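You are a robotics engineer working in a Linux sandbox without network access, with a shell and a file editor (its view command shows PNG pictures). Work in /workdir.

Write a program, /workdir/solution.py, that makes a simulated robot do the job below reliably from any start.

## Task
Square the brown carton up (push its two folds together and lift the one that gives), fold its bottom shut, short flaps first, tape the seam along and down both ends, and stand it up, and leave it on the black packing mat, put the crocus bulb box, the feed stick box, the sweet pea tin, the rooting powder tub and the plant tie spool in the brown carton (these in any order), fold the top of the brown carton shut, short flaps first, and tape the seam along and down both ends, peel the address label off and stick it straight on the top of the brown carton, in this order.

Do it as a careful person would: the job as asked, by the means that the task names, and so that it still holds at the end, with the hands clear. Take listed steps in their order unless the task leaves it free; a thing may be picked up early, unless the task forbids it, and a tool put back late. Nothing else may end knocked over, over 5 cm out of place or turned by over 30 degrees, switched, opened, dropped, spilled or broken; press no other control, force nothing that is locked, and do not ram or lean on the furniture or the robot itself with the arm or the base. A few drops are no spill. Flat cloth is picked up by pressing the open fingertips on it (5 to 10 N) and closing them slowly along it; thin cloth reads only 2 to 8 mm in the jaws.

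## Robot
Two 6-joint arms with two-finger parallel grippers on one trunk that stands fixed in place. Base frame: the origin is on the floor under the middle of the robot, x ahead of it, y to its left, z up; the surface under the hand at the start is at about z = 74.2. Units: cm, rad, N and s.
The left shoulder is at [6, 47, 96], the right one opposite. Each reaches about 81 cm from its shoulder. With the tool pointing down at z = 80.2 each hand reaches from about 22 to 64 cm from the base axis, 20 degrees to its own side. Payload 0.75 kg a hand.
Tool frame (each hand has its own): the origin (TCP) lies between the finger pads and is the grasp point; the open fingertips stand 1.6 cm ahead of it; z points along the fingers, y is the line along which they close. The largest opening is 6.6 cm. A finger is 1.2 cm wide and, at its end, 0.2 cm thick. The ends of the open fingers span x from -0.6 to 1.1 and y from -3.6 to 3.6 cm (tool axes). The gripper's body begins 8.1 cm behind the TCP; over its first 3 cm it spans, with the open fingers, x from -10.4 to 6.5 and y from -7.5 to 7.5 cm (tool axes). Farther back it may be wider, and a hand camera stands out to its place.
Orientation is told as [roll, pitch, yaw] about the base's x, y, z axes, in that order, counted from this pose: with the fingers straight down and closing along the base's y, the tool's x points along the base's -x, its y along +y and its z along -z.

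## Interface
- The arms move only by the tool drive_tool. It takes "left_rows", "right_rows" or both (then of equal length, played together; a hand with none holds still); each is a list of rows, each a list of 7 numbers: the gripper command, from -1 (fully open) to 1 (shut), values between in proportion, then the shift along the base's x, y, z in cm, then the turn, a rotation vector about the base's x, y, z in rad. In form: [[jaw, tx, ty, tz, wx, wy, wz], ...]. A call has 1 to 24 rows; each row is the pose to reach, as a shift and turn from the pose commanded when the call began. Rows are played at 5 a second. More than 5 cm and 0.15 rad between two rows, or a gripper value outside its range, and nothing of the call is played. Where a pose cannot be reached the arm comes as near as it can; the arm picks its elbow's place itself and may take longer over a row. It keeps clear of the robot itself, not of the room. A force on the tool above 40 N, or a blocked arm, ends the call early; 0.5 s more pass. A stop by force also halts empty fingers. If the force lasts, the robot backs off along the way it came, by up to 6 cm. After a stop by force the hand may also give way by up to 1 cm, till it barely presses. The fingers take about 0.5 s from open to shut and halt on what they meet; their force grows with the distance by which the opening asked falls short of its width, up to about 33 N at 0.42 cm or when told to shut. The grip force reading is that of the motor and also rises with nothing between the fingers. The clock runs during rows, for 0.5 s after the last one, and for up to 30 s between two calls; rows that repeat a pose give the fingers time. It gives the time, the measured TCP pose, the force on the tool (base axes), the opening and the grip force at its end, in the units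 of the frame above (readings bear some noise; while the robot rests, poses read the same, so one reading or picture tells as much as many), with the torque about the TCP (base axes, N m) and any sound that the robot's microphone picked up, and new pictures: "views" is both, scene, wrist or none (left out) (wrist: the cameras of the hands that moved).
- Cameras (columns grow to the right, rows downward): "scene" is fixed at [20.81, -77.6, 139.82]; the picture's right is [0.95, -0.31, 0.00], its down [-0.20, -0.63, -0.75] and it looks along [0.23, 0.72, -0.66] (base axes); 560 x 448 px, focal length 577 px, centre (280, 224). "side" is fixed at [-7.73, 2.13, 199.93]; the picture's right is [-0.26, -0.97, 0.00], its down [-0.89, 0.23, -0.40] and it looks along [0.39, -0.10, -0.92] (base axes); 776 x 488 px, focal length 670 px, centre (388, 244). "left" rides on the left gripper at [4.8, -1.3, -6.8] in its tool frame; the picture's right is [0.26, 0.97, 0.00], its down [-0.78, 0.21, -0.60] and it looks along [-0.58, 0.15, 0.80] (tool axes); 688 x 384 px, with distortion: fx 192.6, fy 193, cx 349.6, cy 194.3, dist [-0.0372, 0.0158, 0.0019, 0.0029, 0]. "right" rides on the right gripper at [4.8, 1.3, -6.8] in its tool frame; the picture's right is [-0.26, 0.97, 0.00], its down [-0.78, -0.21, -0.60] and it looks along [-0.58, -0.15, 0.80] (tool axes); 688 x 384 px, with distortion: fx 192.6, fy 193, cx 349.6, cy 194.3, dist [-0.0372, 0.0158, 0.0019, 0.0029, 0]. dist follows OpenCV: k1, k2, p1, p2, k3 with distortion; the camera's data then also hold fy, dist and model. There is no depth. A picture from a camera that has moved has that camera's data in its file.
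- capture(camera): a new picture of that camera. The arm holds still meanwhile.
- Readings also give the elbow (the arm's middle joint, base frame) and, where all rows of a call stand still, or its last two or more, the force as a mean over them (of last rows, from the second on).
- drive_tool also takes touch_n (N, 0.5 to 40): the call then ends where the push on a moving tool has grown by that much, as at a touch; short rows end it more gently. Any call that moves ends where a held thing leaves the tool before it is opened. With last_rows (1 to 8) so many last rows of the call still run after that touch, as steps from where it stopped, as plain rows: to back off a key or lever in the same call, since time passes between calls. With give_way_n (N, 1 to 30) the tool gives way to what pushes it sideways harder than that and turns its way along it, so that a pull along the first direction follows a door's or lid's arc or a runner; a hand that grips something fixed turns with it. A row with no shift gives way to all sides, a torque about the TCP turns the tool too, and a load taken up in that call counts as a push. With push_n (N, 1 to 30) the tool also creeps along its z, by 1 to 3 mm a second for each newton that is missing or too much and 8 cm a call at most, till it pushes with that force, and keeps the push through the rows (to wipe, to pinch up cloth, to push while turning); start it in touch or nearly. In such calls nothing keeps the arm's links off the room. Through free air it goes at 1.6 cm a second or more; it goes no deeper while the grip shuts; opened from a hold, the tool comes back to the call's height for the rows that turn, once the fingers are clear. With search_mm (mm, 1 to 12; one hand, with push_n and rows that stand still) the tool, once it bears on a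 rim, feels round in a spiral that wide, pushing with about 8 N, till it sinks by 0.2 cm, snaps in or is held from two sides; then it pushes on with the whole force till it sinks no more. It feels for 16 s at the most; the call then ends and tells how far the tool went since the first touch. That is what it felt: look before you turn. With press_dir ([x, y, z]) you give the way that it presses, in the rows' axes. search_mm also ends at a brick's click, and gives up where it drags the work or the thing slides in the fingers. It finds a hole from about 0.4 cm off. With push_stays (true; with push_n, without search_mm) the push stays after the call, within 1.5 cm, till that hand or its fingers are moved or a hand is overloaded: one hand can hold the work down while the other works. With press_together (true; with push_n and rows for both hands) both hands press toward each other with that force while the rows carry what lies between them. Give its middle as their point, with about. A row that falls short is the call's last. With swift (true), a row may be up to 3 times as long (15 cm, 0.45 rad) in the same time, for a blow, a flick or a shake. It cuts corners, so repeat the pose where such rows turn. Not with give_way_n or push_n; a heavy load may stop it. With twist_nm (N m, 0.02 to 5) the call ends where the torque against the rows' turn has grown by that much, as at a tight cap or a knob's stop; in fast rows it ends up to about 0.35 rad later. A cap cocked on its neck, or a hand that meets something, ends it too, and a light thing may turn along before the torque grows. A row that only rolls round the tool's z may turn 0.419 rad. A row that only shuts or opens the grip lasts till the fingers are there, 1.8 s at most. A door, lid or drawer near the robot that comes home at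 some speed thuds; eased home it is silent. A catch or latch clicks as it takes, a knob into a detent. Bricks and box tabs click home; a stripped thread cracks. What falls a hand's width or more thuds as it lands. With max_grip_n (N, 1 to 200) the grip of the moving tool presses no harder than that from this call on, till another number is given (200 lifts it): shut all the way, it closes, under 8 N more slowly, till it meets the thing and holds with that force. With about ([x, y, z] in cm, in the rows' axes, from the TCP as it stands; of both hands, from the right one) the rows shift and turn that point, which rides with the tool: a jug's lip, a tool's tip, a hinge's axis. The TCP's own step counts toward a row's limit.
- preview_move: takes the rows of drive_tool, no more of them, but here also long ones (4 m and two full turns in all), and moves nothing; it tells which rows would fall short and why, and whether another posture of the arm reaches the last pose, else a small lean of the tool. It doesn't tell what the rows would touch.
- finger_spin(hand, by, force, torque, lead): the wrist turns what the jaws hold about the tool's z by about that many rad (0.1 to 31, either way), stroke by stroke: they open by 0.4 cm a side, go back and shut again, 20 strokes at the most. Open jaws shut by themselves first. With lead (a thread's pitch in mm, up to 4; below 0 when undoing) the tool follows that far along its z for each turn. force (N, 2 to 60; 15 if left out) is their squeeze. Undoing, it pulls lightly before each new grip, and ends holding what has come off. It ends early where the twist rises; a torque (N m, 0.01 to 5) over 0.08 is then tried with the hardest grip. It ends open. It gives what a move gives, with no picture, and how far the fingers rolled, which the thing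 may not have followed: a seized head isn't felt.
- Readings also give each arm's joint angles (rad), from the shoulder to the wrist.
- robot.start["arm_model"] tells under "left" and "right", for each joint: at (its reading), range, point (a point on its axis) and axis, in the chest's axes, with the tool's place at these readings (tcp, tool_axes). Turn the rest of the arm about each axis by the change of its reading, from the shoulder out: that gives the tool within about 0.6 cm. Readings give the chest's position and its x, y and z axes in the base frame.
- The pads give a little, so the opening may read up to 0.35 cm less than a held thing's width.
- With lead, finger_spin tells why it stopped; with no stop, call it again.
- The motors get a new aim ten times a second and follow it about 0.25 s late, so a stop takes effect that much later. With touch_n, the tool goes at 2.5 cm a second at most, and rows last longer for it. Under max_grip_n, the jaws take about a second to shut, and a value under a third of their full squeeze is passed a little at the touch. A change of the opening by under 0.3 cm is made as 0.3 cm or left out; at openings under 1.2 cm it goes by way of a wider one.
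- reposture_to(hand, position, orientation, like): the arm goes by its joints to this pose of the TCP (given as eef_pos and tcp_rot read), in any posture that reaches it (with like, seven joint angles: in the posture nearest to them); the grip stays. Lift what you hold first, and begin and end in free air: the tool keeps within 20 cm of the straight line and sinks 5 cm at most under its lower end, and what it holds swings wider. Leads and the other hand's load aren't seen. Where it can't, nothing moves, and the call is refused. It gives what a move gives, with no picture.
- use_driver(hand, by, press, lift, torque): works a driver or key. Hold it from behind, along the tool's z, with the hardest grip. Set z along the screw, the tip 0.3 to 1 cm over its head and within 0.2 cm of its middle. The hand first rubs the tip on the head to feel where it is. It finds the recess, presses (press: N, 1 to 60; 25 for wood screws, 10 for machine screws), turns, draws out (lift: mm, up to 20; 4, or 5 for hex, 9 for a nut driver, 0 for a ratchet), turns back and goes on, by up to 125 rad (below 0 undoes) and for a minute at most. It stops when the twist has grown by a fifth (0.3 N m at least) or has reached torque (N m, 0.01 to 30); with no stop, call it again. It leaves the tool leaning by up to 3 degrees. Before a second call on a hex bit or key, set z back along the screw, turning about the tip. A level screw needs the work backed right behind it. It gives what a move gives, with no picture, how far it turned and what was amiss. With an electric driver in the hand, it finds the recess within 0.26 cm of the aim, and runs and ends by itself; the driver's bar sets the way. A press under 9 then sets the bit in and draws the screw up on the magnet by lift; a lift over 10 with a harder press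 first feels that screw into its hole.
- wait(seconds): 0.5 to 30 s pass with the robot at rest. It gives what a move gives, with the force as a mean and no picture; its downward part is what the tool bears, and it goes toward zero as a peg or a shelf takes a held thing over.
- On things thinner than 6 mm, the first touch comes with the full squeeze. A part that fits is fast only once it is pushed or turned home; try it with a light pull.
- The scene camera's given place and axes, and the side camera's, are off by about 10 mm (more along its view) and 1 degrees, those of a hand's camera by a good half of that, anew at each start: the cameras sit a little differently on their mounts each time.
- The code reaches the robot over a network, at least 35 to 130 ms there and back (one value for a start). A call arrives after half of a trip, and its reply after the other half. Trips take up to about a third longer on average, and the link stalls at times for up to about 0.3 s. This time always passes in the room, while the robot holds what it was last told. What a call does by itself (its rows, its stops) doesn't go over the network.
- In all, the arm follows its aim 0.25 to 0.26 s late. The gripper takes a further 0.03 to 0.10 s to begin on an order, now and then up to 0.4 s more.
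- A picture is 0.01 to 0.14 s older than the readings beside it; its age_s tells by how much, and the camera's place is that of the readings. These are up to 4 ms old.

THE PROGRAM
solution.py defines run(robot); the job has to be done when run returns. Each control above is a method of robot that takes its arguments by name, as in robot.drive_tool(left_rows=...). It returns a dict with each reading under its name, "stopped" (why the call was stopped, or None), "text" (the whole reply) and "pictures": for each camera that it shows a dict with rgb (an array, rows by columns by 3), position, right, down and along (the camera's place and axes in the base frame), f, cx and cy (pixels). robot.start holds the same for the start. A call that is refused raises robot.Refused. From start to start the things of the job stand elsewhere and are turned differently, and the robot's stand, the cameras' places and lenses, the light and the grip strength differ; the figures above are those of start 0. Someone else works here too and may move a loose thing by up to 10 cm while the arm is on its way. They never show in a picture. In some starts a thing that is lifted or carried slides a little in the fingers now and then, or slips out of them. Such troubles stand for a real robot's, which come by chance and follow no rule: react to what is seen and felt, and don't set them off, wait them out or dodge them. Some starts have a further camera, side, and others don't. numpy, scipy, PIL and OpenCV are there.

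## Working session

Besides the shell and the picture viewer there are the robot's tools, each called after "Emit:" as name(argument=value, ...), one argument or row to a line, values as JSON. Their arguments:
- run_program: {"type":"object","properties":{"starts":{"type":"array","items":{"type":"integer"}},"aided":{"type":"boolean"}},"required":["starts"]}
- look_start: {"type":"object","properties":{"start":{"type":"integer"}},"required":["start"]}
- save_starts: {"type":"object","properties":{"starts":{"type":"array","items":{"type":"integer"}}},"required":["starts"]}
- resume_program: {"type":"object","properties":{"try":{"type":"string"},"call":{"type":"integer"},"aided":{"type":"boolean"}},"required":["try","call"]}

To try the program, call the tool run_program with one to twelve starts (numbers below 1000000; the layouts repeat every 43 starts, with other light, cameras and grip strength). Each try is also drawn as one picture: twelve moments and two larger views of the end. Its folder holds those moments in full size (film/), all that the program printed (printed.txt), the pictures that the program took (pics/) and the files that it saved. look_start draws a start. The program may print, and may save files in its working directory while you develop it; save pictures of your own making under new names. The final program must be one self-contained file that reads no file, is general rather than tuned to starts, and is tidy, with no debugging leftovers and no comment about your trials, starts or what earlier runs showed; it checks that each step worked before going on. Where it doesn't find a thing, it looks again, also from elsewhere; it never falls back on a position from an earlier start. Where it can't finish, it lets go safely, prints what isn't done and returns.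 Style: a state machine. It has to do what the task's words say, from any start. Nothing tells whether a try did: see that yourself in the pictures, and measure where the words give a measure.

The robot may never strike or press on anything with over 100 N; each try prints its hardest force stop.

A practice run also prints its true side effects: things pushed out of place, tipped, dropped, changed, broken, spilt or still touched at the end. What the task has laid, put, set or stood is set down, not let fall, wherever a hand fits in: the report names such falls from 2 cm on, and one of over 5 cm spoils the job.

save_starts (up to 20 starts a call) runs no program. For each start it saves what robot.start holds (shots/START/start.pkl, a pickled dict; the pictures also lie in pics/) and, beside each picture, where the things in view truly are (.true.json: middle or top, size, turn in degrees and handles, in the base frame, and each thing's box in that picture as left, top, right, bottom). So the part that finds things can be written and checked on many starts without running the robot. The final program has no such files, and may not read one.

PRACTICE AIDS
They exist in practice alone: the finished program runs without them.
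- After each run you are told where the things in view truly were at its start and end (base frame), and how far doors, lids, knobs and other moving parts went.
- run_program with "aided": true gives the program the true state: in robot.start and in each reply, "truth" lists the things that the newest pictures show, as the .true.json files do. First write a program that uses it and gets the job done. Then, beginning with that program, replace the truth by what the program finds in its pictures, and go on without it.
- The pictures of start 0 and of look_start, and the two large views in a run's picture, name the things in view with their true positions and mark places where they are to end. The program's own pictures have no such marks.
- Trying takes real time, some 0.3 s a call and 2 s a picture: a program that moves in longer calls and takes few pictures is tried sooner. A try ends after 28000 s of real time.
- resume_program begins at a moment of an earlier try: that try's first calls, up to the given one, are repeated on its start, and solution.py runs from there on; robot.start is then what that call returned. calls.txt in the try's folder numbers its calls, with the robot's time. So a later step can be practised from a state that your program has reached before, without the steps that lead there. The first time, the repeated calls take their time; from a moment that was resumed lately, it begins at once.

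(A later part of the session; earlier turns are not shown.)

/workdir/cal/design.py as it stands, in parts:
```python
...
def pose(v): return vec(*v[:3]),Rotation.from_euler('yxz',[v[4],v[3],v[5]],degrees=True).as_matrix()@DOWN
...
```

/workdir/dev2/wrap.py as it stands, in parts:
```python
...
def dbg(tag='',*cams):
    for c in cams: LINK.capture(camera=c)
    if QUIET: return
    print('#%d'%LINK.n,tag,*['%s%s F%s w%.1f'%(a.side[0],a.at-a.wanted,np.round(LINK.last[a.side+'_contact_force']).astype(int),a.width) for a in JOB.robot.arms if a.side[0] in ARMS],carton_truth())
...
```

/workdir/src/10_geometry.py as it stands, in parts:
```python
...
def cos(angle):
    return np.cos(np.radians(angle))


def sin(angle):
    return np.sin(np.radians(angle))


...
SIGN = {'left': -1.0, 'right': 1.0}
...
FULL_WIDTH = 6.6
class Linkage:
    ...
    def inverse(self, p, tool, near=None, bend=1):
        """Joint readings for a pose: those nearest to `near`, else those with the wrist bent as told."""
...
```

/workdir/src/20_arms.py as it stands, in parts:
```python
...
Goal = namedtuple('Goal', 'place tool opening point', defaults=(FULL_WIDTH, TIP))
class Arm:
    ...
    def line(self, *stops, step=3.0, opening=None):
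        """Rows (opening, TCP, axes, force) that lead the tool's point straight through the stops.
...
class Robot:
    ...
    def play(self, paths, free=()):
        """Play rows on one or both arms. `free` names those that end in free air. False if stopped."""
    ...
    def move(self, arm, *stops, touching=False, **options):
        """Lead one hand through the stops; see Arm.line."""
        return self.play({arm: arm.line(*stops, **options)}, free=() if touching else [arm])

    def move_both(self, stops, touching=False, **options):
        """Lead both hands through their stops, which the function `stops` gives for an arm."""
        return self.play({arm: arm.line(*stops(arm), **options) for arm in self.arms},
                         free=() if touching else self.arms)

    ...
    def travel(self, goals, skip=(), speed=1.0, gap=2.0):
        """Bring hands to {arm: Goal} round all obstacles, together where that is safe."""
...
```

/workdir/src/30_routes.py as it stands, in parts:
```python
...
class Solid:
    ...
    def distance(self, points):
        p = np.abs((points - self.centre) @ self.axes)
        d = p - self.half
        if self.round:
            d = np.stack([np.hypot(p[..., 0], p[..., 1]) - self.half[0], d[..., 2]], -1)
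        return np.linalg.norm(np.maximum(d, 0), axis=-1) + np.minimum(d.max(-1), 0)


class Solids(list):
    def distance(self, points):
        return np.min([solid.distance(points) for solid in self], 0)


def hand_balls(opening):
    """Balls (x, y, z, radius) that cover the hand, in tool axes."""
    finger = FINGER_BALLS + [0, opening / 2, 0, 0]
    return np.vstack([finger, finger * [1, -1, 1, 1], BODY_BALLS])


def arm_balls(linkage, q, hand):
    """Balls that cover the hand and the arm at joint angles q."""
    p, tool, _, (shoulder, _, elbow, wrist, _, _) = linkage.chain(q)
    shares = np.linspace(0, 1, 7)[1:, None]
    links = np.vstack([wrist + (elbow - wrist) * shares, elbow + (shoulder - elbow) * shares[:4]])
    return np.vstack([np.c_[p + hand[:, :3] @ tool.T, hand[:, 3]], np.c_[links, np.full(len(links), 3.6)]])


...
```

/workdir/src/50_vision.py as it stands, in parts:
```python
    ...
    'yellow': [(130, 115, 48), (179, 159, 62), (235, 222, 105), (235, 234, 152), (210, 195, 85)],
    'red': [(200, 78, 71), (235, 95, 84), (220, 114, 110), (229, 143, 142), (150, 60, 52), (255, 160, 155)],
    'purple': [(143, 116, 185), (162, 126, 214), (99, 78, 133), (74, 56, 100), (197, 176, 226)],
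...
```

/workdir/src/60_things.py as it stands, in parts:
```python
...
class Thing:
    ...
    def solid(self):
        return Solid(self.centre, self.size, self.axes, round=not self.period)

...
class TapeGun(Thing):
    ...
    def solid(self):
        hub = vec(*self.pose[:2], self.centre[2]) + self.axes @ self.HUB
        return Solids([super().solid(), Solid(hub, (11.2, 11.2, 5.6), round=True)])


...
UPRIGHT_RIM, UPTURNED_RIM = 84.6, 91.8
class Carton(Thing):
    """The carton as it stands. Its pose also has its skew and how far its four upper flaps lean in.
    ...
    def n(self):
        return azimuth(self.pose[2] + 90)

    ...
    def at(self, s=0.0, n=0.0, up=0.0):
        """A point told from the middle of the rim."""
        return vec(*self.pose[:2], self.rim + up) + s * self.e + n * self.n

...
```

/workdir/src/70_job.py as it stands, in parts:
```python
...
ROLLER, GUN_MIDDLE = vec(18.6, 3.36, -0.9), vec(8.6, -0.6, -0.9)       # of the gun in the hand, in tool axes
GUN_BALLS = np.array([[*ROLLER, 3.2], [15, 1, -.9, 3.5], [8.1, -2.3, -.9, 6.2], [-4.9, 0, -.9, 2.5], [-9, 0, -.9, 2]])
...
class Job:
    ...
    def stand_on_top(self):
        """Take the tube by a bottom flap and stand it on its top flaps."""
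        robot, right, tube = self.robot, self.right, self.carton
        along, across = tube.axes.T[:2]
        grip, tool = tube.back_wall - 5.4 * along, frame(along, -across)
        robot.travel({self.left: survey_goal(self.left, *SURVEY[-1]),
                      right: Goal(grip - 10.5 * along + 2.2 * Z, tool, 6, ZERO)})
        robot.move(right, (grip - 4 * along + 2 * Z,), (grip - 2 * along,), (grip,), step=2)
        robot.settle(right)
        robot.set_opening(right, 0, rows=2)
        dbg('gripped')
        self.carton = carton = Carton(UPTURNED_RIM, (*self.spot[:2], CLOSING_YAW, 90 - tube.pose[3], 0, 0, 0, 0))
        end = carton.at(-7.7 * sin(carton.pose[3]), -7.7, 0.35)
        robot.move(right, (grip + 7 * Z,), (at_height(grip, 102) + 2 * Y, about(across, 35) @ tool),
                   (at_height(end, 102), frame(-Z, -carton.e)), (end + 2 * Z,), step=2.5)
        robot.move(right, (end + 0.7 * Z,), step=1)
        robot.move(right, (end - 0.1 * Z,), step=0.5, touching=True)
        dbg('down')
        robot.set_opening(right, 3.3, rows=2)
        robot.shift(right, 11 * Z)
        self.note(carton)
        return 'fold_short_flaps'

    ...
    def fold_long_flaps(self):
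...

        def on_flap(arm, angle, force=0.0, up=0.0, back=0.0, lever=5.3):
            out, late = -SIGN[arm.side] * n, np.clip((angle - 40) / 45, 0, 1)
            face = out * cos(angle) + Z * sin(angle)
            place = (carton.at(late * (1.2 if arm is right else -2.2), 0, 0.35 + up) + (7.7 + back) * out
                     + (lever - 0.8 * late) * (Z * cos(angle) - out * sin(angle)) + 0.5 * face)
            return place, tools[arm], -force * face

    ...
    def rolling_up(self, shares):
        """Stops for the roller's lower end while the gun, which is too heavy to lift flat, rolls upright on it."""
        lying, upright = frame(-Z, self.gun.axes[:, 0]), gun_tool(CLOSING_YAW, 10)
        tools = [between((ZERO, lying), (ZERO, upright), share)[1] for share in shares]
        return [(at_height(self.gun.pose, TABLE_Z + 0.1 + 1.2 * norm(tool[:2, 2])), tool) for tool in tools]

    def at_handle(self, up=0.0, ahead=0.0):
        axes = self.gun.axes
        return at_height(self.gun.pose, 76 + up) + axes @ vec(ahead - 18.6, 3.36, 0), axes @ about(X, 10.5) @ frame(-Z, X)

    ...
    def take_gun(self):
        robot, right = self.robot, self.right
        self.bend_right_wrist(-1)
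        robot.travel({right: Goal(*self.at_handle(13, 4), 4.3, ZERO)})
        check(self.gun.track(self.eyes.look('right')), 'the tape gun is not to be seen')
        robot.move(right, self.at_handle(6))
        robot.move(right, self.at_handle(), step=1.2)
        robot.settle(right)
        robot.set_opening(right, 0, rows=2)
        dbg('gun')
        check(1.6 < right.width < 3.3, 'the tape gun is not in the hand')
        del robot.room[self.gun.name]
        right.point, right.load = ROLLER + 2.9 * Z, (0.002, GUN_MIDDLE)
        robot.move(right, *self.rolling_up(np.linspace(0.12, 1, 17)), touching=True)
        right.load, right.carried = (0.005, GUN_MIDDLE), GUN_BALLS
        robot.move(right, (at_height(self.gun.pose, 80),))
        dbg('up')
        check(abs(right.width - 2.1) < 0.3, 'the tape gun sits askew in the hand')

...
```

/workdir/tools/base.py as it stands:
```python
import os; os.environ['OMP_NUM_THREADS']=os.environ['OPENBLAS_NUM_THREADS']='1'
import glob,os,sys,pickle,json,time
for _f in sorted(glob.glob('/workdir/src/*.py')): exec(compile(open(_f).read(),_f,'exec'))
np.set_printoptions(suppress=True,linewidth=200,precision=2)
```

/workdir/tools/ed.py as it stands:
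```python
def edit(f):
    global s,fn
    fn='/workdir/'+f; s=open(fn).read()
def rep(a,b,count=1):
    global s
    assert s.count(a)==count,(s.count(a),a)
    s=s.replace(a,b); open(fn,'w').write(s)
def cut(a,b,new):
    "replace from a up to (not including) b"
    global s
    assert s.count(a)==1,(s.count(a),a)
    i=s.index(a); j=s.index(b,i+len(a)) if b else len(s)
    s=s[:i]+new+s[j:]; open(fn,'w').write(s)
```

Emit:
resume_program(
  try="093_start9",
  call=97,
  aided=true,
)

```text
start 9: the program ran to its end; ended at 182 s after 17 calls; force stops 0; side effects: sw carton back bottom is still touched; sw carton front bottom is still touched; picture: runs/094_start9/film.png
truly, at the start (base frame, cm): brown carton middle [43.5, 0.5, 74.4], turned -90.0 degrees; black packing mat top [43.5, -7.0, 74.2], turned 90.0 degrees; crocus bulb box middle [34.0, 24.7, 76.0], turned 116.0 degrees; brown carton inside top [39.0, 0.5, 82.0], turned -90.0 degrees; feed stick box middle [46.3, 31.3, 75.2], turned -90.0 degrees; sweet pea tin middle [55.9, 26.1, 75.1], turned -70.0 degrees; rooting powder tub middle [63.9, 21.2, 76.0], turned -90.0 degrees; plant tie spool middle [64.1, 12.9, 76.0], turned -165.0 degrees; address label middle [66.5, -17.0, 81.5], turned -90.0 degrees; brown carton back bottom flap middle [34.6, -14.5, 75.3], turned to 0.0 degrees (shut 90.0, open 0.0); brown carton back wall middle [43.5, -14.5, 75.3], turned to 178.0 degrees (shut 90.0, open 0.0); brown carton front bottom flap middle [34.6, 0.5, 74.4], turned to 0.0 degrees (shut 90.0, open 0.0); brown carton left bottom flap middle [35.0, 4.0, 75.0], turned to 0.0 degrees (shut 90.0, open 0.0); brown carton left wall middle [43.5, 4.0, 75.0], turned to 2.0 degrees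 (shut 90.0, open 0.0); brown carton back top flap middle [52.4, -14.5, 75.3], turned to 0.0 degrees (shut 90.0, open 0.0); brown carton front top flap middle [52.4, 0.5, 74.4], turned to 0.0 degrees (shut 90.0, open 0.0)
truly, at the end (base frame, cm): brown carton middle [47.0, -5.0, 86.7], turned 134.0 degrees; crocus bulb box middle [34.0, 24.7, 76.0], turned 116.0 degrees; brown carton inside top [41.9, -9.9, 92.1], turned 134.0 degrees; feed stick box middle [46.3, 31.3, 75.2], turned -90.0 degrees; sweet pea tin middle [55.9, 26.1, 75.1], turned -70.0 degrees; rooting powder tub middle [63.9, 21.2, 76.0], turned -90.0 degrees; plant tie spool middle [64.1, 12.9, 76.0], turned -165.0 degrees; address label middle [66.5, -17.0, 81.5], turned -90.0 degrees; brown carton back bottom flap middle [36.7, -13.9, 97.3], turned to 8.5 degrees (shut 90.0, open 0.0); brown carton front bottom flap middle [47.4, -4.5, 95.6], turned to 6.5 degrees (shut 90.0, open 0.0); brown carton back wall middle [35.5, -15.1, 88.6], turned to 92.6 degrees (shut 90.0, open 0.0); brown carton left bottom flap middle [46.9, -14.9, 92.1], turned to 93.0 degrees (shut 90.0, open 0.0); brown carton right bottom flap middle [36.4, -4.4, 91.9], turned to 96.8 degrees (shut 90.0, open 0.0); brown carton left wall middle [49.0, -18.1, 87.6], turned to 87.4 degrees (shut 90.0, open 0.0); brown carton right wall middle [33.5, -2.0, 87.6], turned to 87.4 degrees (shut 90.0, open 0.0); brown carton back top flap middle [34.8, -15.8, 79.7], turned to 1.4 degrees (shut 90.0, open 0.0)
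truly, parts that move: brown carton back bottom flap turns from 90 (shut) to 0 (open) degrees: 0 at the start, -4.5 to 8.5 on the way, 8.5 at the end; brown carton back wall turns from 90 (shut) to 0 (open) degrees: 178 at the start, 89.9 to 178 on the way, 92.6 at the end; brown carton front bottom flap turns from 90 (shut) to 0 (open) degrees: 0 at the start, -0.3 to 6.5 on the way, 6.5 at the end; brown carton left bottom flap turns from 90 (shut) to 0 (open) degrees: 0 at the start, 0 to 156.3 on the way, 93 at the end; brown carton left wall turns from 90 (shut) to 0 (open) degrees: 2 at the start, 2 to 90.1 on the way, 87.4 at the end; brown carton back top flap turns from 90 (shut) to 0 (open) degrees: 0 at the start, 0 to 1.8 on the way, 1.4 at the end; brown carton front top flap turns from 90 (shut) to 0 (open) degrees: 0 at the start, 0 to 0.7 on the way, 0.6 at the end; brown carton right bottom flap turns from 90 (shut) to 0 (open) degrees: 0 at the start, 0 to 162.4 on the way, 96.8 at the end
== #97 t171 x_moment
#102 0 l[ 0.3  0.3 -0.7] F[11 -7 -1] w0.0 r[0.1 0.1 0. ] F[-5 -5 -2] w6.6 _[45.5 -6.3 86.8] y134 t90 bbf0 bw92 fbf0 lbf93 lw87 rbf96 rw87
#105 a8 l[ 0.5  0.5 -0.7] F[11 -6 -2] w0.0 r[ 0.   0.1 -0. ] F[-7 -5 -2] w6.6 _[45.7 -6.2 86.8] y134 t89 bbf4 bw92 fbf1 lbf93 lw87 rbf96 rw87
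#108 a16 l[ 0.9  0.7 -0.7] F[11 -5 -2] w0.0 r[-0.   0.1 -0. ] F[-6 -5  0] w6.6 _[45.9 -6.  86.8] y134 t88 bbf5 bw92 fbf2 lbf93 lw87 rbf96 rw87
#111 a30 l[ 1.6  1.3 -0.7] F[11 -4 -3] w0.0 r[-0.2 -0.1 -0.2] F[-10  -7   0] w6.6 _[46.4 -5.6 86.8] y134 t85 bbf7 bw92 fbf4 lbf93 lw87 rbf96 rw87
#114 a45 l[ 2.4  1.9 -0.7] F[12 -2 -2] w0.0 r[-0.3 -0.2 -0.3] F[-10  -9   2] w6.6 _[47.  -5.  86.7] y134 t83 bbf8 bw92 fbf6 lbf93 lw87 rbf96 rw87
end #114 t181 real 15
```

```bash
cd /workdir; cat > tmp/e.py <<'E'
import sys; sys.path.insert(0,'tools')
from ed import *
edit('src/70_job.py')
cut("        def on_flap(arm, angle, force=0.0, up=0.0, back=0.0, lever=5.3):","        dbg('down')\n        robot.play({right: right.line((right.wanted + 2.5","""        def on_flap(arm, angle, force=0.0, up=0.0, back=0.0, lever=5.8):
            out, late = -SIGN[arm.side] * n, np.clip((angle - 40) / 45, 0, 1)
            face = out * cos(angle) + Z * sin(angle)
            place = (carton.at(late * (1.2 if arm is right else -2.2), 0, 0.35 + up) + (7.7 + back) * out
                     + (lever - 1.3 * late) * (Z * cos(angle) - out * sin(angle)) + 0.5 * face)
            return place, tools[arm], -force * face

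        def pushing(arm):
            return [(angle, np.interp(angle, (first[arm], first[arm] + 15, 60, 90), (2, 6, 7, 12)))
                    for angle in np.linspace(first[arm], 90, 16)]

        def steadying(force=0.0, back=0.0):
            return on_flap(left, first[left], 0, 0, back, 2)[:2] + (-force * n,)

        robot.travel({arm: Goal(*on_flap(arm, first[arm] - 10, 0, 3, 3)[:2], opening)
                      for arm, opening in ((right, FULL_WIDTH), (left, 0))})
        robot.move_both(lambda arm: [steadying(0, 2) if arm is left else on_flap(right, first[right], 0, 0, 2)])
        robot.move_both(lambda arm: [steadying(force * np.interp(angle, (50, 90), (1, 0.2))) if arm is left else
                                     on_flap(right, angle, force) for angle, force in [(first[right], 0)] + pushing(right)],
                        touching=True)
        dbg('right down')
        robot.move(left, steadying(0, 1), on_flap(left, first[left], 0, 0, 1),
                   *[on_flap(left, *step) for step in pushing(left)], touching=True)
""")
E
python3 tmp/e.py; ./mk -r 093 seal FLAPS=bottom
```

```text
093_start9 97; 
```

Emit:
resume_program(
  try="093_start9",
  call=97,
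  aided=true,
)

```text
start 9: the program ran to its end; ended at 207 s after 16 calls; force stops 0; side effects: sw carton right bottom is still touched; sw carton back bottom is still touched; picture: runs/095_start9/film.png
truly, at the start (base frame, cm): brown carton middle [43.5, 0.5, 74.4], turned -90.0 degrees; black packing mat top [43.5, -7.0, 74.2], turned 90.0 degrees; crocus bulb box middle [34.0, 24.7, 76.0], turned 116.0 degrees; brown carton inside top [39.0, 0.5, 82.0], turned -90.0 degrees; feed stick box middle [46.3, 31.3, 75.2], turned -90.0 degrees; sweet pea tin middle [55.9, 26.1, 75.1], turned -70.0 degrees; rooting powder tub middle [63.9, 21.2, 76.0], turned -90.0 degrees; plant tie spool middle [64.1, 12.9, 76.0], turned -165.0 degrees; address label middle [66.5, -17.0, 81.5], turned -90.0 degrees; brown carton back bottom flap middle [34.6, -14.5, 75.3], turned to 0.0 degrees (shut 90.0, open 0.0); brown carton back wall middle [43.5, -14.5, 75.3], turned to 178.0 degrees (shut 90.0, open 0.0); brown carton front bottom flap middle [34.6, 0.5, 74.4], turned to 0.0 degrees (shut 90.0, open 0.0); brown carton left bottom flap middle [35.0, 4.0, 75.0], turned to 0.0 degrees (shut 90.0, open 0.0); brown carton left wall middle [43.5, 4.0, 75.0], turned to 2.0 degrees (shut 90.0, open 0.0); brown carton back top flap middle [52.4, -14.5, 75.3], turned to 0.0 degrees (shut 90.0, open 0.0); brown carton front top flap middle [52.4, 0.5, 74.4], turned to 0.0 degrees (shut 90.0, open 0.0)
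truly, at the end (base frame, cm): brown carton middle [44.2, -9.3, 87.0], turned 140.0 degrees; black packing mat top [43.5, -7.0, 74.2], turned 90.0 degrees; crocus bulb box middle [34.0, 24.7, 76.0], turned 116.0 degrees; brown carton inside top [39.3, -15.2, 91.5], turned 140.0 degrees; feed stick box middle [46.3, 31.3, 75.2], turned -90.0 degrees; sweet pea tin middle [55.9, 26.1, 75.1], turned -70.0 degrees; rooting powder tub middle [63.9, 21.2, 76.0], turned -90.0 degrees; plant tie spool middle [64.1, 12.9, 76.0], turned -165.0 degrees; address label middle [66.5, -17.0, 81.5], turned -90.0 degrees; brown carton right bottom flap middle [33.1, -10.1, 89.4], turned to 124.5 degrees (shut 90.0, open 0.0); brown carton right wall middle [30.7, -8.1, 86.8], turned to 89.8 degrees (shut 90.0, open 0.0); brown carton front bottom flap middle [44.0, -9.3, 95.9], turned to 1.4 degrees (shut 90.0, open 0.0); brown carton back bottom flap middle [36.6, -18.3, 93.2], turned to 72.1 degrees (shut 90.0, open 0.0); red tape gun middle [47.9, -35.8, 76.9], turned 5.0 degrees; brown carton right top flap middle [30.9, -8.2, 78.3], turned to -0.0 degrees (shut 90.0, open 0.0); brown carton left wall middle [47.9, -22.4, 87.2], turned to 89.8 degrees (shut 90.0, open 0.0)
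truly, parts that move: brown carton back bottom flap turns from 90 (shut) to 0 (open) degrees: 0 at the start, -1.4 to 91.3 on the way, 72.1 at the end; brown carton back wall turns from 90 (shut) to 0 (open) degrees: 178 at the start, 90.3 to 178 on the way, 90.3 at the end; brown carton front bottom flap turns from 90 (shut) to 0 (open) degrees: 0 at the start, -0.3 to 3.7 on the way, 1.4 at the end; brown carton left bottom flap turns from 90 (shut) to 0 (open) degrees: 0 at the start, 0 to 99.4 on the way, 93.2 at the end; brown carton left wall turns from 90 (shut) to 0 (open) degrees: 2 at the start, 2 to 89.8 on the way, 89.8 at the end; brown carton back top flap turns from 90 (shut) to 0 (open) degrees: 0 at the start, 0 to 4.5 on the way, 1.8 at the end; brown carton front top flap turns from 90 (shut) to 0 (open) degrees: 0 at the start, 0 to 2.6 on the way, 2.3 at the end; brown carton right bottom flap turns from 90 (shut) to 0 (open) degrees: 96.9 at the start, 96.7 to 124.5 on the way, 124.5 at the end
== #97 t171 seal
#100 right down l[-1.3 -0.7 -0.5] F[ 7 -7  0] w0.0 r[-0.5  0.3 -0.3] F[-1  3 16] w6.6 _[44.7 -7.9 86.8] y135 t90 bbf90 bw92 fbf1 lbf93 lw87 rbf96 rw87
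#101 down l[ 2.2  2.4 -2.6] F[6 3 4] w0.0 r[-0.7  0.1 -0.3] F[-5  0 19] w6.6 _[44.5 -8.1 86.8] y135 t90 bbf90 bw92 fbf3 lbf93 lw87 rbf96 rw87
#105 held l[ 0.2  0.9 -1.7] F[ 1  0 10] w6.6 r[-0.1  0.1 -0.6] F[4 4 0] w6.6 _[44.4 -9.2 87. ] y141 t90 bbf72 bw90 fbf1 lbf93 lw89 rbf124 rw89
#109 see carton [ 39.7 -15.8 -42.4   4.3  90.   90.   90.   90. ] q1.4 moved 4.2 carton off [-0.4  0.4  3.4]_[44.4 -9.3 87. ] y141 t90 bbf72 bw90 fbf1 rbf124 rw89
#113 see tape gun [ 62.3 -39.   10.8] q0.9 moved 1.6 None
Traceback Failed the tape gun is not to be seen [('seal', 1382), ('take_gun', 1452), ('check', 29)]
end #113 t207 real 27
```

```bash
cd /workdir; ls runs/095_start9/pics | tail -4; python3 - <<'E'
import cv2,glob,numpy as np
a=cv2.imread(sorted(glob.glob('runs/095_start9/pics/*right.png'))[-1]); b=cv2.imread('runs/095_start9/fit113_tape.png'); c=cv2.imread('runs/093_start9/fit114_tape.png')
o=np.zeros((384,688+760,3),np.uint8); o[:,:688]=a; o[:340,688:1068]=b; o[:340,1068:]=c
cv2.imwrite('tmp/a.png',o)
E
```

```text
136_left.json
136_left.png
140_right.json
140_right.png
```

View /workdir/tmp/a.png

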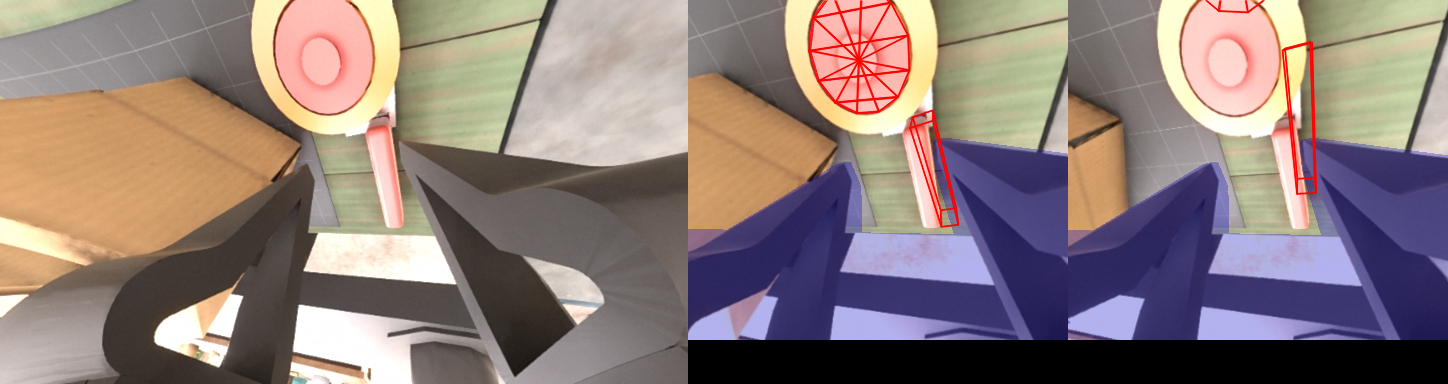

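```bash
cd /workdir; cat > tmp/e.py <<'E'
import sys; sys.path.insert(0,'tools')
from ed import *
edit('src/70_job.py')
rep("""            return place, tools[arm], -force * face
""","""            return place, tools[arm], -force * (out * cos(angle - 20 + 20 * late) + Z * sin(angle - 20 + 20 * late))
""")
rep("steadying(force * np.interp(angle, (50, 90), (1, 0.2)))","steadying(force * np.interp(angle, (30, 85), (0.85, 0.15)))")
rep("""        dbg('right down')
""","""        dbg('right down')
        carton.pose[:2] += n[:2] * np.clip((left.at - left.wanted) @ n, -2.5, 2.5)
""")
rep("self.at_handle(13, 4)","self.at_handle(17, 4)",2)
edit('src/50_vision.py')
rep("(150, 60, 52), (255, 160, 155)],","(150, 60, 52), (255, 160, 155),\n            (255, 190, 185), (255, 212, 208)],")
E
python3 tmp/e.py; ./mk -r 093 seal FLAPS=bottom DUMP=1
```

```text
093_start9 97; 
```

Emit:
resume_program(
  try="093_start9",
  call=97,
  aided=true,
)

```text
start 9: the program ran to its end; ended at 299 s after 71 calls; force stops 0; side effects: none; picture: runs/096_start9/film.png
truly, at the start (base frame, cm): brown carton middle [43.5, 0.5, 74.4], turned -90.0 degrees; black packing mat top [43.5, -7.0, 74.2], turned 90.0 degrees; crocus bulb box middle [34.0, 24.7, 76.0], turned 116.0 degrees; brown carton inside top [39.0, 0.5, 82.0], turned -90.0 degrees; feed stick box middle [46.3, 31.3, 75.2], turned -90.0 degrees; sweet pea tin middle [55.9, 26.1, 75.1], turned -70.0 degrees; rooting powder tub middle [63.9, 21.2, 76.0], turned -90.0 degrees; plant tie spool middle [64.1, 12.9, 76.0], turned -165.0 degrees; address label middle [66.5, -17.0, 81.5], turned -90.0 degrees; brown carton back bottom flap middle [34.6, -14.5, 75.3], turned to 0.0 degrees (shut 90.0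, open 0.0); brown carton back wall middle [43.5, -14.5, 75.3], turned to 178.0 degrees (shut 90.0, open 0.0); brown carton front bottom flap middle [34.6, 0.5, 74.4], turned to 0.0 degrees (shut 90.0, open 0.0); brown carton left bottom flap middle [35.0, 4.0, 75.0], turned to 0.0 degrees (shut 90.0, open 0.0); brown carton left wall middle [43.5, 4.0, 75.0], turned to 2.0 degrees (shut 90.0, open 0.0); brown carton back top flap middle [52.4, -14.5, 75.3], turned to 0.0 degrees (shut 90.0, open 0.0); brown carton front top flap middle [52.4, 0.5, 74.4], turned to 0.0 degrees (shut 90.0, open 0.0)
truly, at the end (base frame, cm): brown carton middle [44.6, -6.4, 86.8], turned 135.0 degrees; black packing mat top [43.5, -7.0, 74.2], turned 90.0 degrees; crocus bulb box middle [34.0, 24.7, 76.0], turned 116.0 degrees; brown carton inside top [39.2, -11.8, 91.3], turned 135.0 degrees; feed stick box middle [46.3, 31.3, 75.2], turned -90.0 degrees; sweet pea tin middle [55.9, 26.1, 75.1], turned -70.0 degrees; rooting powder tub middle [63.9, 21.2, 76.0], turned -90.0 degrees; plant tie spool middle [64.1, 12.9, 76.0], turned -165.0 degrees; address label middle [66.5, -17.0, 81.5], turned -90.0 degrees; brown carton right bottom flap middle [33.8, -6.6, 91.1], turned to 96.7 degrees (shut 90.0, open 0.0); brown carton front bottom flap middle [41.9, -9.1, 91.9], turned to 90.6 degrees (shut 90.0, open 0.0); brown carton right wall middle [31.1, -4.0, 86.8], turned to 89.3 degrees (shut 90.0, open 0.0); brown carton left bottom flap middle [44.4, -16.9, 91.2], turned to 94.7 degrees (shut 90.0, open 0.0); brown carton back bottom flap middle [36.4, -14.5, 91.9], turned to 90.5 degrees (shut 90.0, open 0.0); brown carton back wall middle [33.7, -17.2, 86.8], turned to 90.7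 degrees (shut 90.0, open 0.0); brown carton left wall middle [47.1, -19.6, 86.8], turned to 89.3 degrees (shut 90.0, open 0.0)
truly, parts that move: brown carton back bottom flap turns from 90 (shut) to 0 (open) degrees: 0 at the start, -1.4 to 90.7 on the way, 90.5 at the end; brown carton back wall turns from 90 (shut) to 0 (open) degrees: 178 at the start, 87.7 to 178 on the way, 90.7 at the end; brown carton front bottom flap turns from 90 (shut) to 0 (open) degrees: 0 at the start, -0.3 to 90.6 on the way, 90.6 at the end; brown carton left bottom flap turns from 90 (shut) to 0 (open) degrees: 0 at the start, 0 to 95.2 on the way, 94.7 at the end; brown carton left wall turns from 90 (shut) to 0 (open) degrees: 2 at the start, 2 to 92.3 on the way, 89.3 at the end; brown carton back top flap turns from 90 (shut) to 0 (open) degrees: 0 at the start, 0 to 5.6 on the way, 1 at the end; brown carton front top flap turns from 90 (shut) to 0 (open) degrees: 0 at the start, 0 to 3 on the way, 1.3 at the end; brown carton right bottom flap turns from 90 (shut) to 0 (open) degrees: 96.9 at the start, 96.7 to 96.9 on the way, 96.7 at the end
== #97 t171 seal
#100 right down l[-1.1 -0.5 -0.6] F[ 4 -4 -1] w0.0 r[-0.4  0.2 -0.3] F[ 0  2 15] w6.6 _[44.7 -8.1 86.8] y135 t90 bbf90 bw92 fbf1 lbf93 lw87 rbf96 rw87
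#101 down l[-0.5 -0.1 -0.4] F[ 2 -3 13] w0.0 r[-0.4  0.2 -0.3] F[-1  2 15] w6.5 _[44.6 -8.  86.8] y135 t90 bbf90 bw92 fbf90 lbf93 lw88 rbf96 rw88
#105 held l[0.1 0.1 0.5] F[ 2 -2 19] w6.6 r[-0.  -0.  -0.6] F[5 4 0] w6.6 _[44.9 -8.1 86.8] y134 t90 bbf90 bw87 fbf89 lbf95 lw92 rbf96 rw92
#109 see carton [ 39.4 -14.2 -47.7  -2.3  90.   90.   90.   90. ] q1.6 moved 1.9 carton off [-0.6  0.6  1.7]_[44.9 -8.1 86.8] y134 t90 bbf90 bw87 fbf89 lbf95 rbf96 rw92
#113 see tape gun [ 62.1 -39.5   8.3] q1.6 moved 1.1 None
#118 gun l[-0.1  0.1  0.5] F[ 0  1 20] w6.6 r[0.1 0.  0. ] F[ 3 -1  9] w2.7 _[44.9 -8.1 86.8] y134 t90 bbf90 bw87 fbf90 lbf95 rbf96 rw92
#121 up l[-0.1  0.   0.5] F[-1  0 19] w6.6 r[-0.3 -0.  -0.8] F[ 1  0 -9] w2.2 _[45.5 -7.4 86.8] y137 t90 bbf90 bw90 fbf90 lbf95 rbf96 rw89
#125 [15.1  0.1 -5.1] true [15.3  0.7 -5.1 -9.5] F [-2 -3 -4] w2.18 carton off [-0.3  1.5  4.7]
#127 [12.   0.1 -5.5] true [ 12.5   0.8  -5.6 -10.8] F [ 8  6 -8] w2.18 carton off [-0.3  1.5  4.7]
#129 [11.4  0.3  0.8] true [ 11.9   1.    0.7 -11.7] F [ 3  1 -9] w2.18 carton off [-0.3  1.5  4.7]
#131 [ 3.  -0.3  1.4] true [ 3.2  0.3  1.5 -4.3] F [3 5 3] w2.18 carton off [-0.3  1.3  4.7]
#136 [-10.1  -0.1   1.2] true [-9.4  0.2  1.4 43.8] F [ 4 -4  2] w2.18 carton off [-0.3  1.3  4.7]
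#140 [-13.3  -0.2  -1. ] true [-12.7   0.1  -0.8  59.5] F [-2  1 -1] w2.18 carton off [-0.3  1.3  4.7]
#142 [-12.6  -0.2  -4.3] true [-12.8  -0.2  -5.   57.5] F [-6  0  0] w2.22 carton off [-0.3  1.3  4.7]
#144 [-12.4  -0.2  -5.3] true [-12.7  -0.2  -6.   53.2] F [-11   3  -8] w2.22 carton off [-0.3  1.3  4.7]
#146 [-12.3  -0.2  -5.8] true [-12.9  -0.2  -6.3  47.8] F [-11   4  -8] w2.23 carton off [-0.3  1.3  4.7]
  #147 heard snap
#148 [-12.3  -0.2  -6.1] true [-12.8  -0.3  -6.6  43.1] F [-11   3  -7] w2.23 carton off [-0.3  1.3  4.7]
#150 [-12.7   0.   -6. ] true [-13.4  -0.2  -6.5  38.1] F [-11   4  -4] w2.23 carton off [-0.3  1.3  4.7]
#152 [-18.1   0.    4.4] true [-18.8   0.1   4.2  19.9] F [-1  0 -9] w2.23 carton off [-0.3  1.3  4.7]
#162 see tape gun [ 62.3 -39.1  10.9] q1.6 moved 0.4 None
#168 see carton [ 38.8 -12.3 -45.2  -1.1  90.   90.   90.   90. ] q1.3 moved 2.1 carton off [-0.   0.6  0.2]_[44.6 -6.4 86.8] y135 t90 bbf90 bw90 fbf90 lbf94 lw89 rbf96 rw89
end #168 t298 real 126
```

View /workdir/runs/096_start9/film.png

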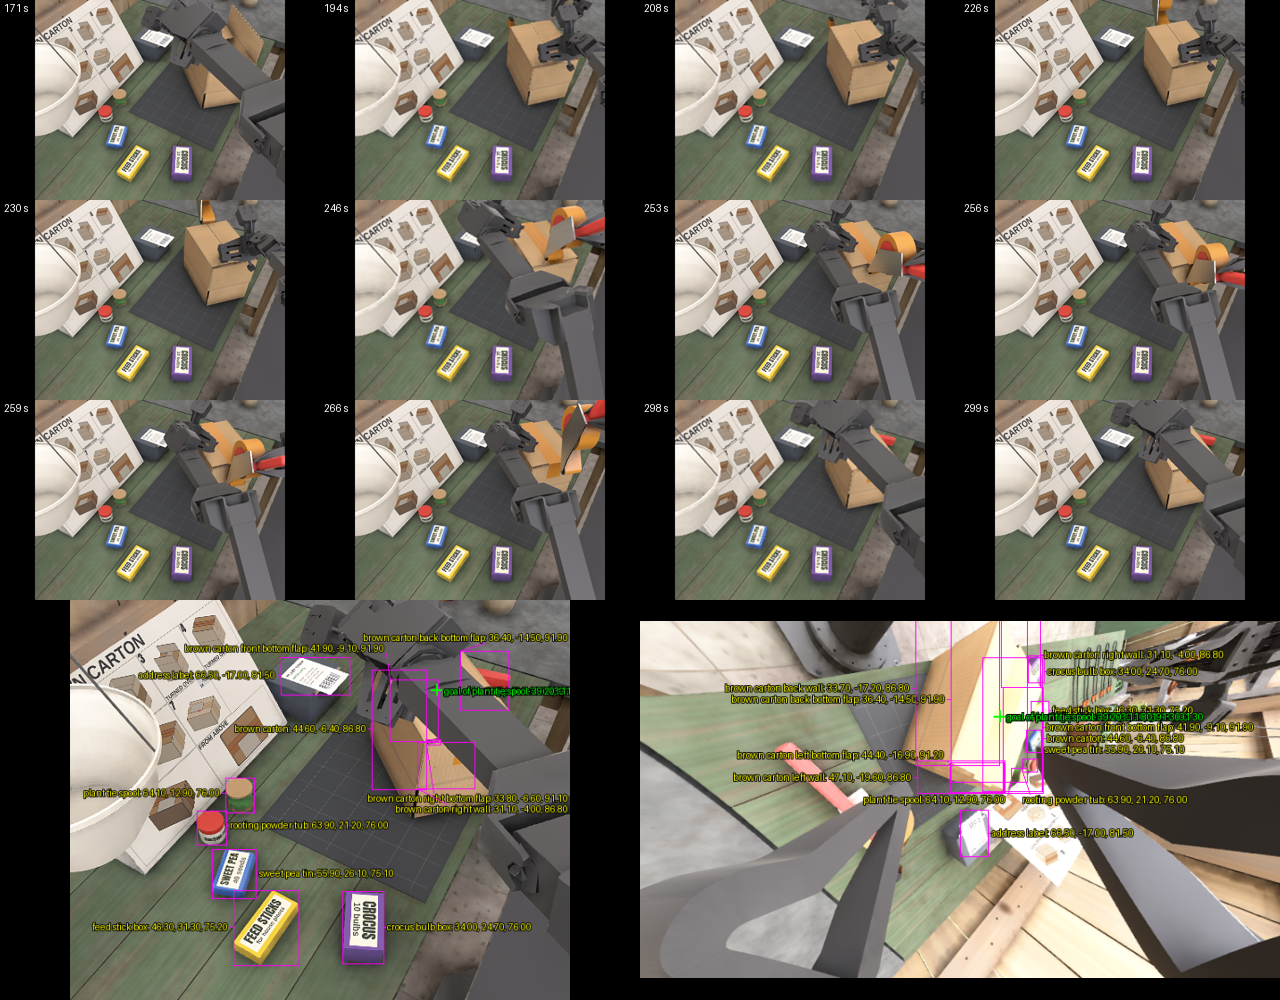

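```bash
cd /workdir; cat tools/dry3.py; grep -n "def layout" -A22 tools/vw.py
```

```text
# dry run of the job on layouts with perfect arms and no pictures: reach and clearance
import sys
exec(open('/workdir/tools/vw.py').read())
args=[a for a in sys.argv[1:] if '=' not in a]; OPT=dict(a.split('=') for a in sys.argv[1:] if '=' in a)
for _f in OPT.get('x','').split(): exec(open('/workdir/'+_f).read())
STIFFNESS=STIFFNESS*1e6
for k in SIGN: FRICTION[k]=FRICTION[k]*0; SAG[k]=SAG[k]*0
SOFTNESS=SOFTNESS*0
def dbg(*a): pass
gun_dbg=dbg
def check(*a): pass
class Fake:
    class Refused(Exception): pass
    def __init__(s,st):
        s.start=pickle.load(open('/workdir/shots/%d/start.pkl'%st,'rb')); s.r={k:v for k,v in s.start.items() if k not in('pictures','arm_model')}; s.r['stopped']=None; s.t=0; s.n=0; s.L={h:Linkage(h) for h in SIGN}
        s.q={h:np.delete(s.start[h+'_joint angles'],2) for h in SIGN}; s.pose={h:(vec(*s.start[h+'_eef_pos']),Rotation.from_euler('xyz',s.start[h+'_tcp_rot']).as_matrix()@DOWN) for h in SIGN}; s.low={}; s.pics=0
    def put(s,h,p,R): s.pose[h]=(p,R); s.r[h+'_eef_pos']=p; s.r[h+'_tcp_rot']=Rotation.from_matrix(R@DOWN).as_euler('xyz'); s.r[h+'_joint angles']=np.insert(s.q[h],2,0)
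    def drive_tool(s,**kw):
        P=dict(s.pose); n=max(len(kw.get(h+'_rows') or []) for h in SIGN)
        for k in range(n):
            B={}
            for h in SIGN:
                rows=kw.get(h+'_rows'); arm=getattr(s.job,h)
                if rows:
                    r=np.array(rows[k]); p,R=P[h][0]+r[1:4],rotation(r[4:])@P[h][1]; q=s.L[h].inverse(p,R,s.q[h]); s.mark(h[0]+':jump',2-10*np.abs(q-s.q[h]).max()+4); s.q[h]=q; s.put(h,p,R); s.r[h+'_gripper_width']=3.3*(1-r[0])
                    s.mark(h[0]+':joint',margin(q)*30); s.mark(h[0]+':elbow',(q[2]-0.45)*10); s.mark(h[0]+':wrist',(abs(q[4])-0.1)*10)
                B[h]=arm_balls(s.L[h],s.q[h],np.vstack([hand_balls(s.r[h+'_gripper_width']),arm.carried]))
                if rows:
                    for name,so in s.job.robot.room.items():
                        b=B[h][8:] if name in('carton','table') or (name=='tape gun' and s.q[h][4]<0) else B[h]
                        if name=='table' and len(arm.carried): b=np.delete(B[h],np.r_[:8,25:25+len(arm.carried)],0)
                        s.mark(h[0]+':'+name.split()[0],(so.distance(b[:,:3])-b[:,3]).min()+(9 if name=='carton' else 0))
            s.mark('arms',ball_gap(B['left'],B['right']))
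        s.t+=0.2*n+0.6; s.n+=1
        return dict(s.r)
    def mark(s,k,v): s.low[k]=min(s.low.get(k,99),v)
    def reposture_to(s,hand,position,orientation,like):
        s.q[hand]=np.delete(like,2); s.put(hand,np.array(position),Rotation.from_euler('xyz',orientation).as_matrix()@DOWN); s.t+=4; return dict(s.r)
    def wait(s,seconds): s.t+=seconds; return dict(s.r)
def look(s,*names): s.robot.link.pics+=len(names); return []
Eyes.look=look; Eyes.calibrate=lambda s,v:dict(left=999,right=999)
def track(s,views,guess=None,*a,**k):
    if s.pose is None: s.pose=LAY[s.name].copy()
    return True
Thing.track=Thing.find=track
Robot.feel=lambda s,arms,way,reach:s.play({a:a.line((a.wanted+0.6*way,)) for a in arms})
exec(open('/workdir/tools/drystub.py').read())
GUNS=pickle.load(open('/workdir/cal/guns.pkl','rb'))
for st in [int(a) for a in args] or [s for s in range(40) if s!=25]:
    LAY=layout(st); LAY['tape gun']=GUNS[st]; link=Fake(st); job=link.job=Job(link); job.eyes.mounts.pop('side'); state='survey'; out=[]; t0=time.time()
    try:
        while state not in('done',OPT.get('stop')):
            link.low={}; new=globals()[state](job) if state.startswith('x_') else getattr(job,state)()
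            low=['%s %.1f'%kv for kv in link.low.items() if kv[1]<float(OPT.get('gap',0.5))]
            if low and state!='survey': out.append('%s[%s]'%(state,', '.join(low)))
            state=OPT['first'] if state=='survey' and 'first' in OPT else new
    except Failed as e:
        import traceback; out.append('FAIL %s %s %s'%(state,e,[f.lineno for f in traceback.extract_tb(e.__traceback__) if 'job' in f.filename or '/7' in f.filename]))
    if out or args: print(st,*out,'t%.0f n%d p%d'%(link.t,link.n,link.pics) if args else '',flush=True)
42:def layout(st):
43-    T=truth_of(st); m=T['black packing mat']['top']; o=dict(mat=vec(m[0],m[1],0))
44-    if 'brown carton' in T: c=T['brown carton']; yaw=wrap(c['yaw']+90,180); p=vec(*c['centre'])-7.5*azimuth(yaw+90)
45-    else:
46-        c=T.get('brown carton left wall'); k=11
47-        if not c: c=T['brown carton back wall']; k=-7.5
48-        yaw=wrap(heading(c['axis']),180); p=vec(*c['centre'])-k*azimuth(yaw+90)
49-    o['carton']=vec(p[0],p[1],yaw)
50-    for g in goods():
51-        t=T.get(g.name)
52-        if t: o[g.name]=vec(*t['centre'][:2],wrap(t['yaw'],180) if g.period else 0)
53-    l=T.get('address label')
54-    if l: o['label']=vec(*l['centre'][:2],wrap(l['yaw']+90,180))
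55-    return o
```

```bash
cd /workdir; cat > tmp/g.py <<'E'
def x_g(job):
    job.carton=Carton(UPTURNED_RIM,(*job.spot[:2],-45,0,90,90,90,90)); so=job.carton.solid(); R=job.right; out=[]
    for k,(p,tool) in enumerate(job.rolling_up(np.linspace(0.12,1,17))):
        tcp=p-tool@(ROLLER+2.9*Z); q=R.true.inverse(tcp,tool,bend=-1)
        B=arm_balls(R.true,q,np.vstack([hand_balls(2.1),GUN_BALLS])); d=so.distance(B[:,:3])-B[:,3]; out.append((round(d.min(),1),k,int(d.argmin())))
    print(job.mat.pose[:2],job.gun.pose.round(),min(out),end=' | \n')
    return 'done'
E
python3 tools/dry3.py first=x_g x=tmp/g.py | awk '{printf "%s", $0; if(NR%3==0) print ""}'
```

```text
[ 38.5 -22. ] [ 57. -55.   4.] (np.float64(13.3), 7, 29) | [ 43.5 -12. ] [ 61. -46.   5.] (np.float64(7.9), 6, 29) | [ 43.5 -17. ] [ 58. -48.  13.] (np.float64(11.4), 7, 29) | 
[38.5 -7. ] [ 57. -39.  11.] (np.float64(2.7), 7, 29) | [ 38.5 -17. ] [ 62. -49.  -2.] (np.float64(10.5), 5, 29) | [ 38.5 -12. ] [ 62. -45.   3.] (np.float64(7.3), 5, 29) | 
[ 38.5 -22. ] [ 58. -55.   5.] (np.float64(12.8), 6, 29) | [ 43.5 -17. ] [ 58. -54.  -4.] (np.float64(13.9), 6, 29) | [43.5 -7. ] [ 63. -38.  17.] (np.float64(2.3), 7, 29) | 
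[43.5 -7. ] [ 61. -39.   5.] (np.float64(1.3), 6, 29) | [ 38.5 -17. ] [ 58. -48.  16.] (np.float64(12.2), 7, 29) | [38.5 -7. ] [ 61. -45.   0.] (np.float64(6.2), 5, 29) | 
[ 43.5 -17. ] [ 65. -51.  18.] (np.float64(15.5), 7, 29) | [43.5 -2. ] [ 66. -38.  10.] (np.float64(1.9), 5, 29) | [ 43.5 -17. ] [ 67. -50.   5.] (np.float64(13.0), 5, 29) | 
[ 43.5 -12. ] [ 67. -45.   4.] (np.float64(7.8), 5, 29) | [43.5 -7. ] [ 58. -42.  -1.] (np.float64(3.1), 6, 29) | [ 43.5 -22. ] [ 63. -55.   4.] (np.float64(12.7), 6, 29) | 
[ 43.5 -17. ] [ 60. -51.   9.] (np.float64(13.5), 7, 29) | [ 38.5 -22. ] [ 58. -53.   5.] (np.float64(11.2), 6, 29) | [ 43.5 -17. ] [ 66. -49.   1.] (np.float64(10.5), 5, 29) | 
[38.5 -7. ] [ 58. -38.  17.] (np.float64(2.6), 7, 29) | [ 43.5 -22. ] [ 65. -56.  19.] (np.float64(16.8), 7, 29) | [ 38.5 -12. ] [ 58. -43.   1.] (np.float64(4.3), 6, 29) | 
[ 38.5 -12. ] [ 68. -43.  10.] (np.float64(8.7), 4, 29) | [38.5 -7. ] [ 69. -43. -11.] (np.float64(6.3), 1, 29) | [ 43.5 -17. ] [ 70. -50.  14.] (np.float64(15.6), 5, 29) | 
[ 43.5 -17. ] [ 63. -50.   5.] (np.float64(12.1), 6, 29) | [ 38.5 -12. ] [ 59. -45.  13.] (np.float64(8.6), 7, 29) | [43.5 -7. ] [ 62. -35.  24.] (np.float64(1.2), 7, 29) | 
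[43.5 -7. ] [ 63. -41.   5.] (np.float64(3.6), 6, 29) | [ 43.5 -12. ] [ 62. -43.  16.] (np.float64(6.9), 7, 29) | [38.5 -7. ] [ 65. -39.   5.] (np.float64(3.1), 4, 29) | 
[ 38.5 -12. ] [ 58. -45.   5.] (np.float64(6.9), 6, 29) | [ 38.5 -17. ] [ 56. -48.   6.] (np.float64(10.7), 7, 29) | [ 43.5 -12. ] [ 60. -45.   8.] (np.float64(7.3), 7, 29) | 
[ 38.5 -12. ] [ 59. -49.   4.] (np.float64(10.5), 6, 29) | [38.5 -7. ] [ 58. -39.   9.] (np.float64(2.1), 7, 29) | [ 38.5 -12. ] [ 57. -45.   5.] (np.float64(6.9), 7, 29) | 
```

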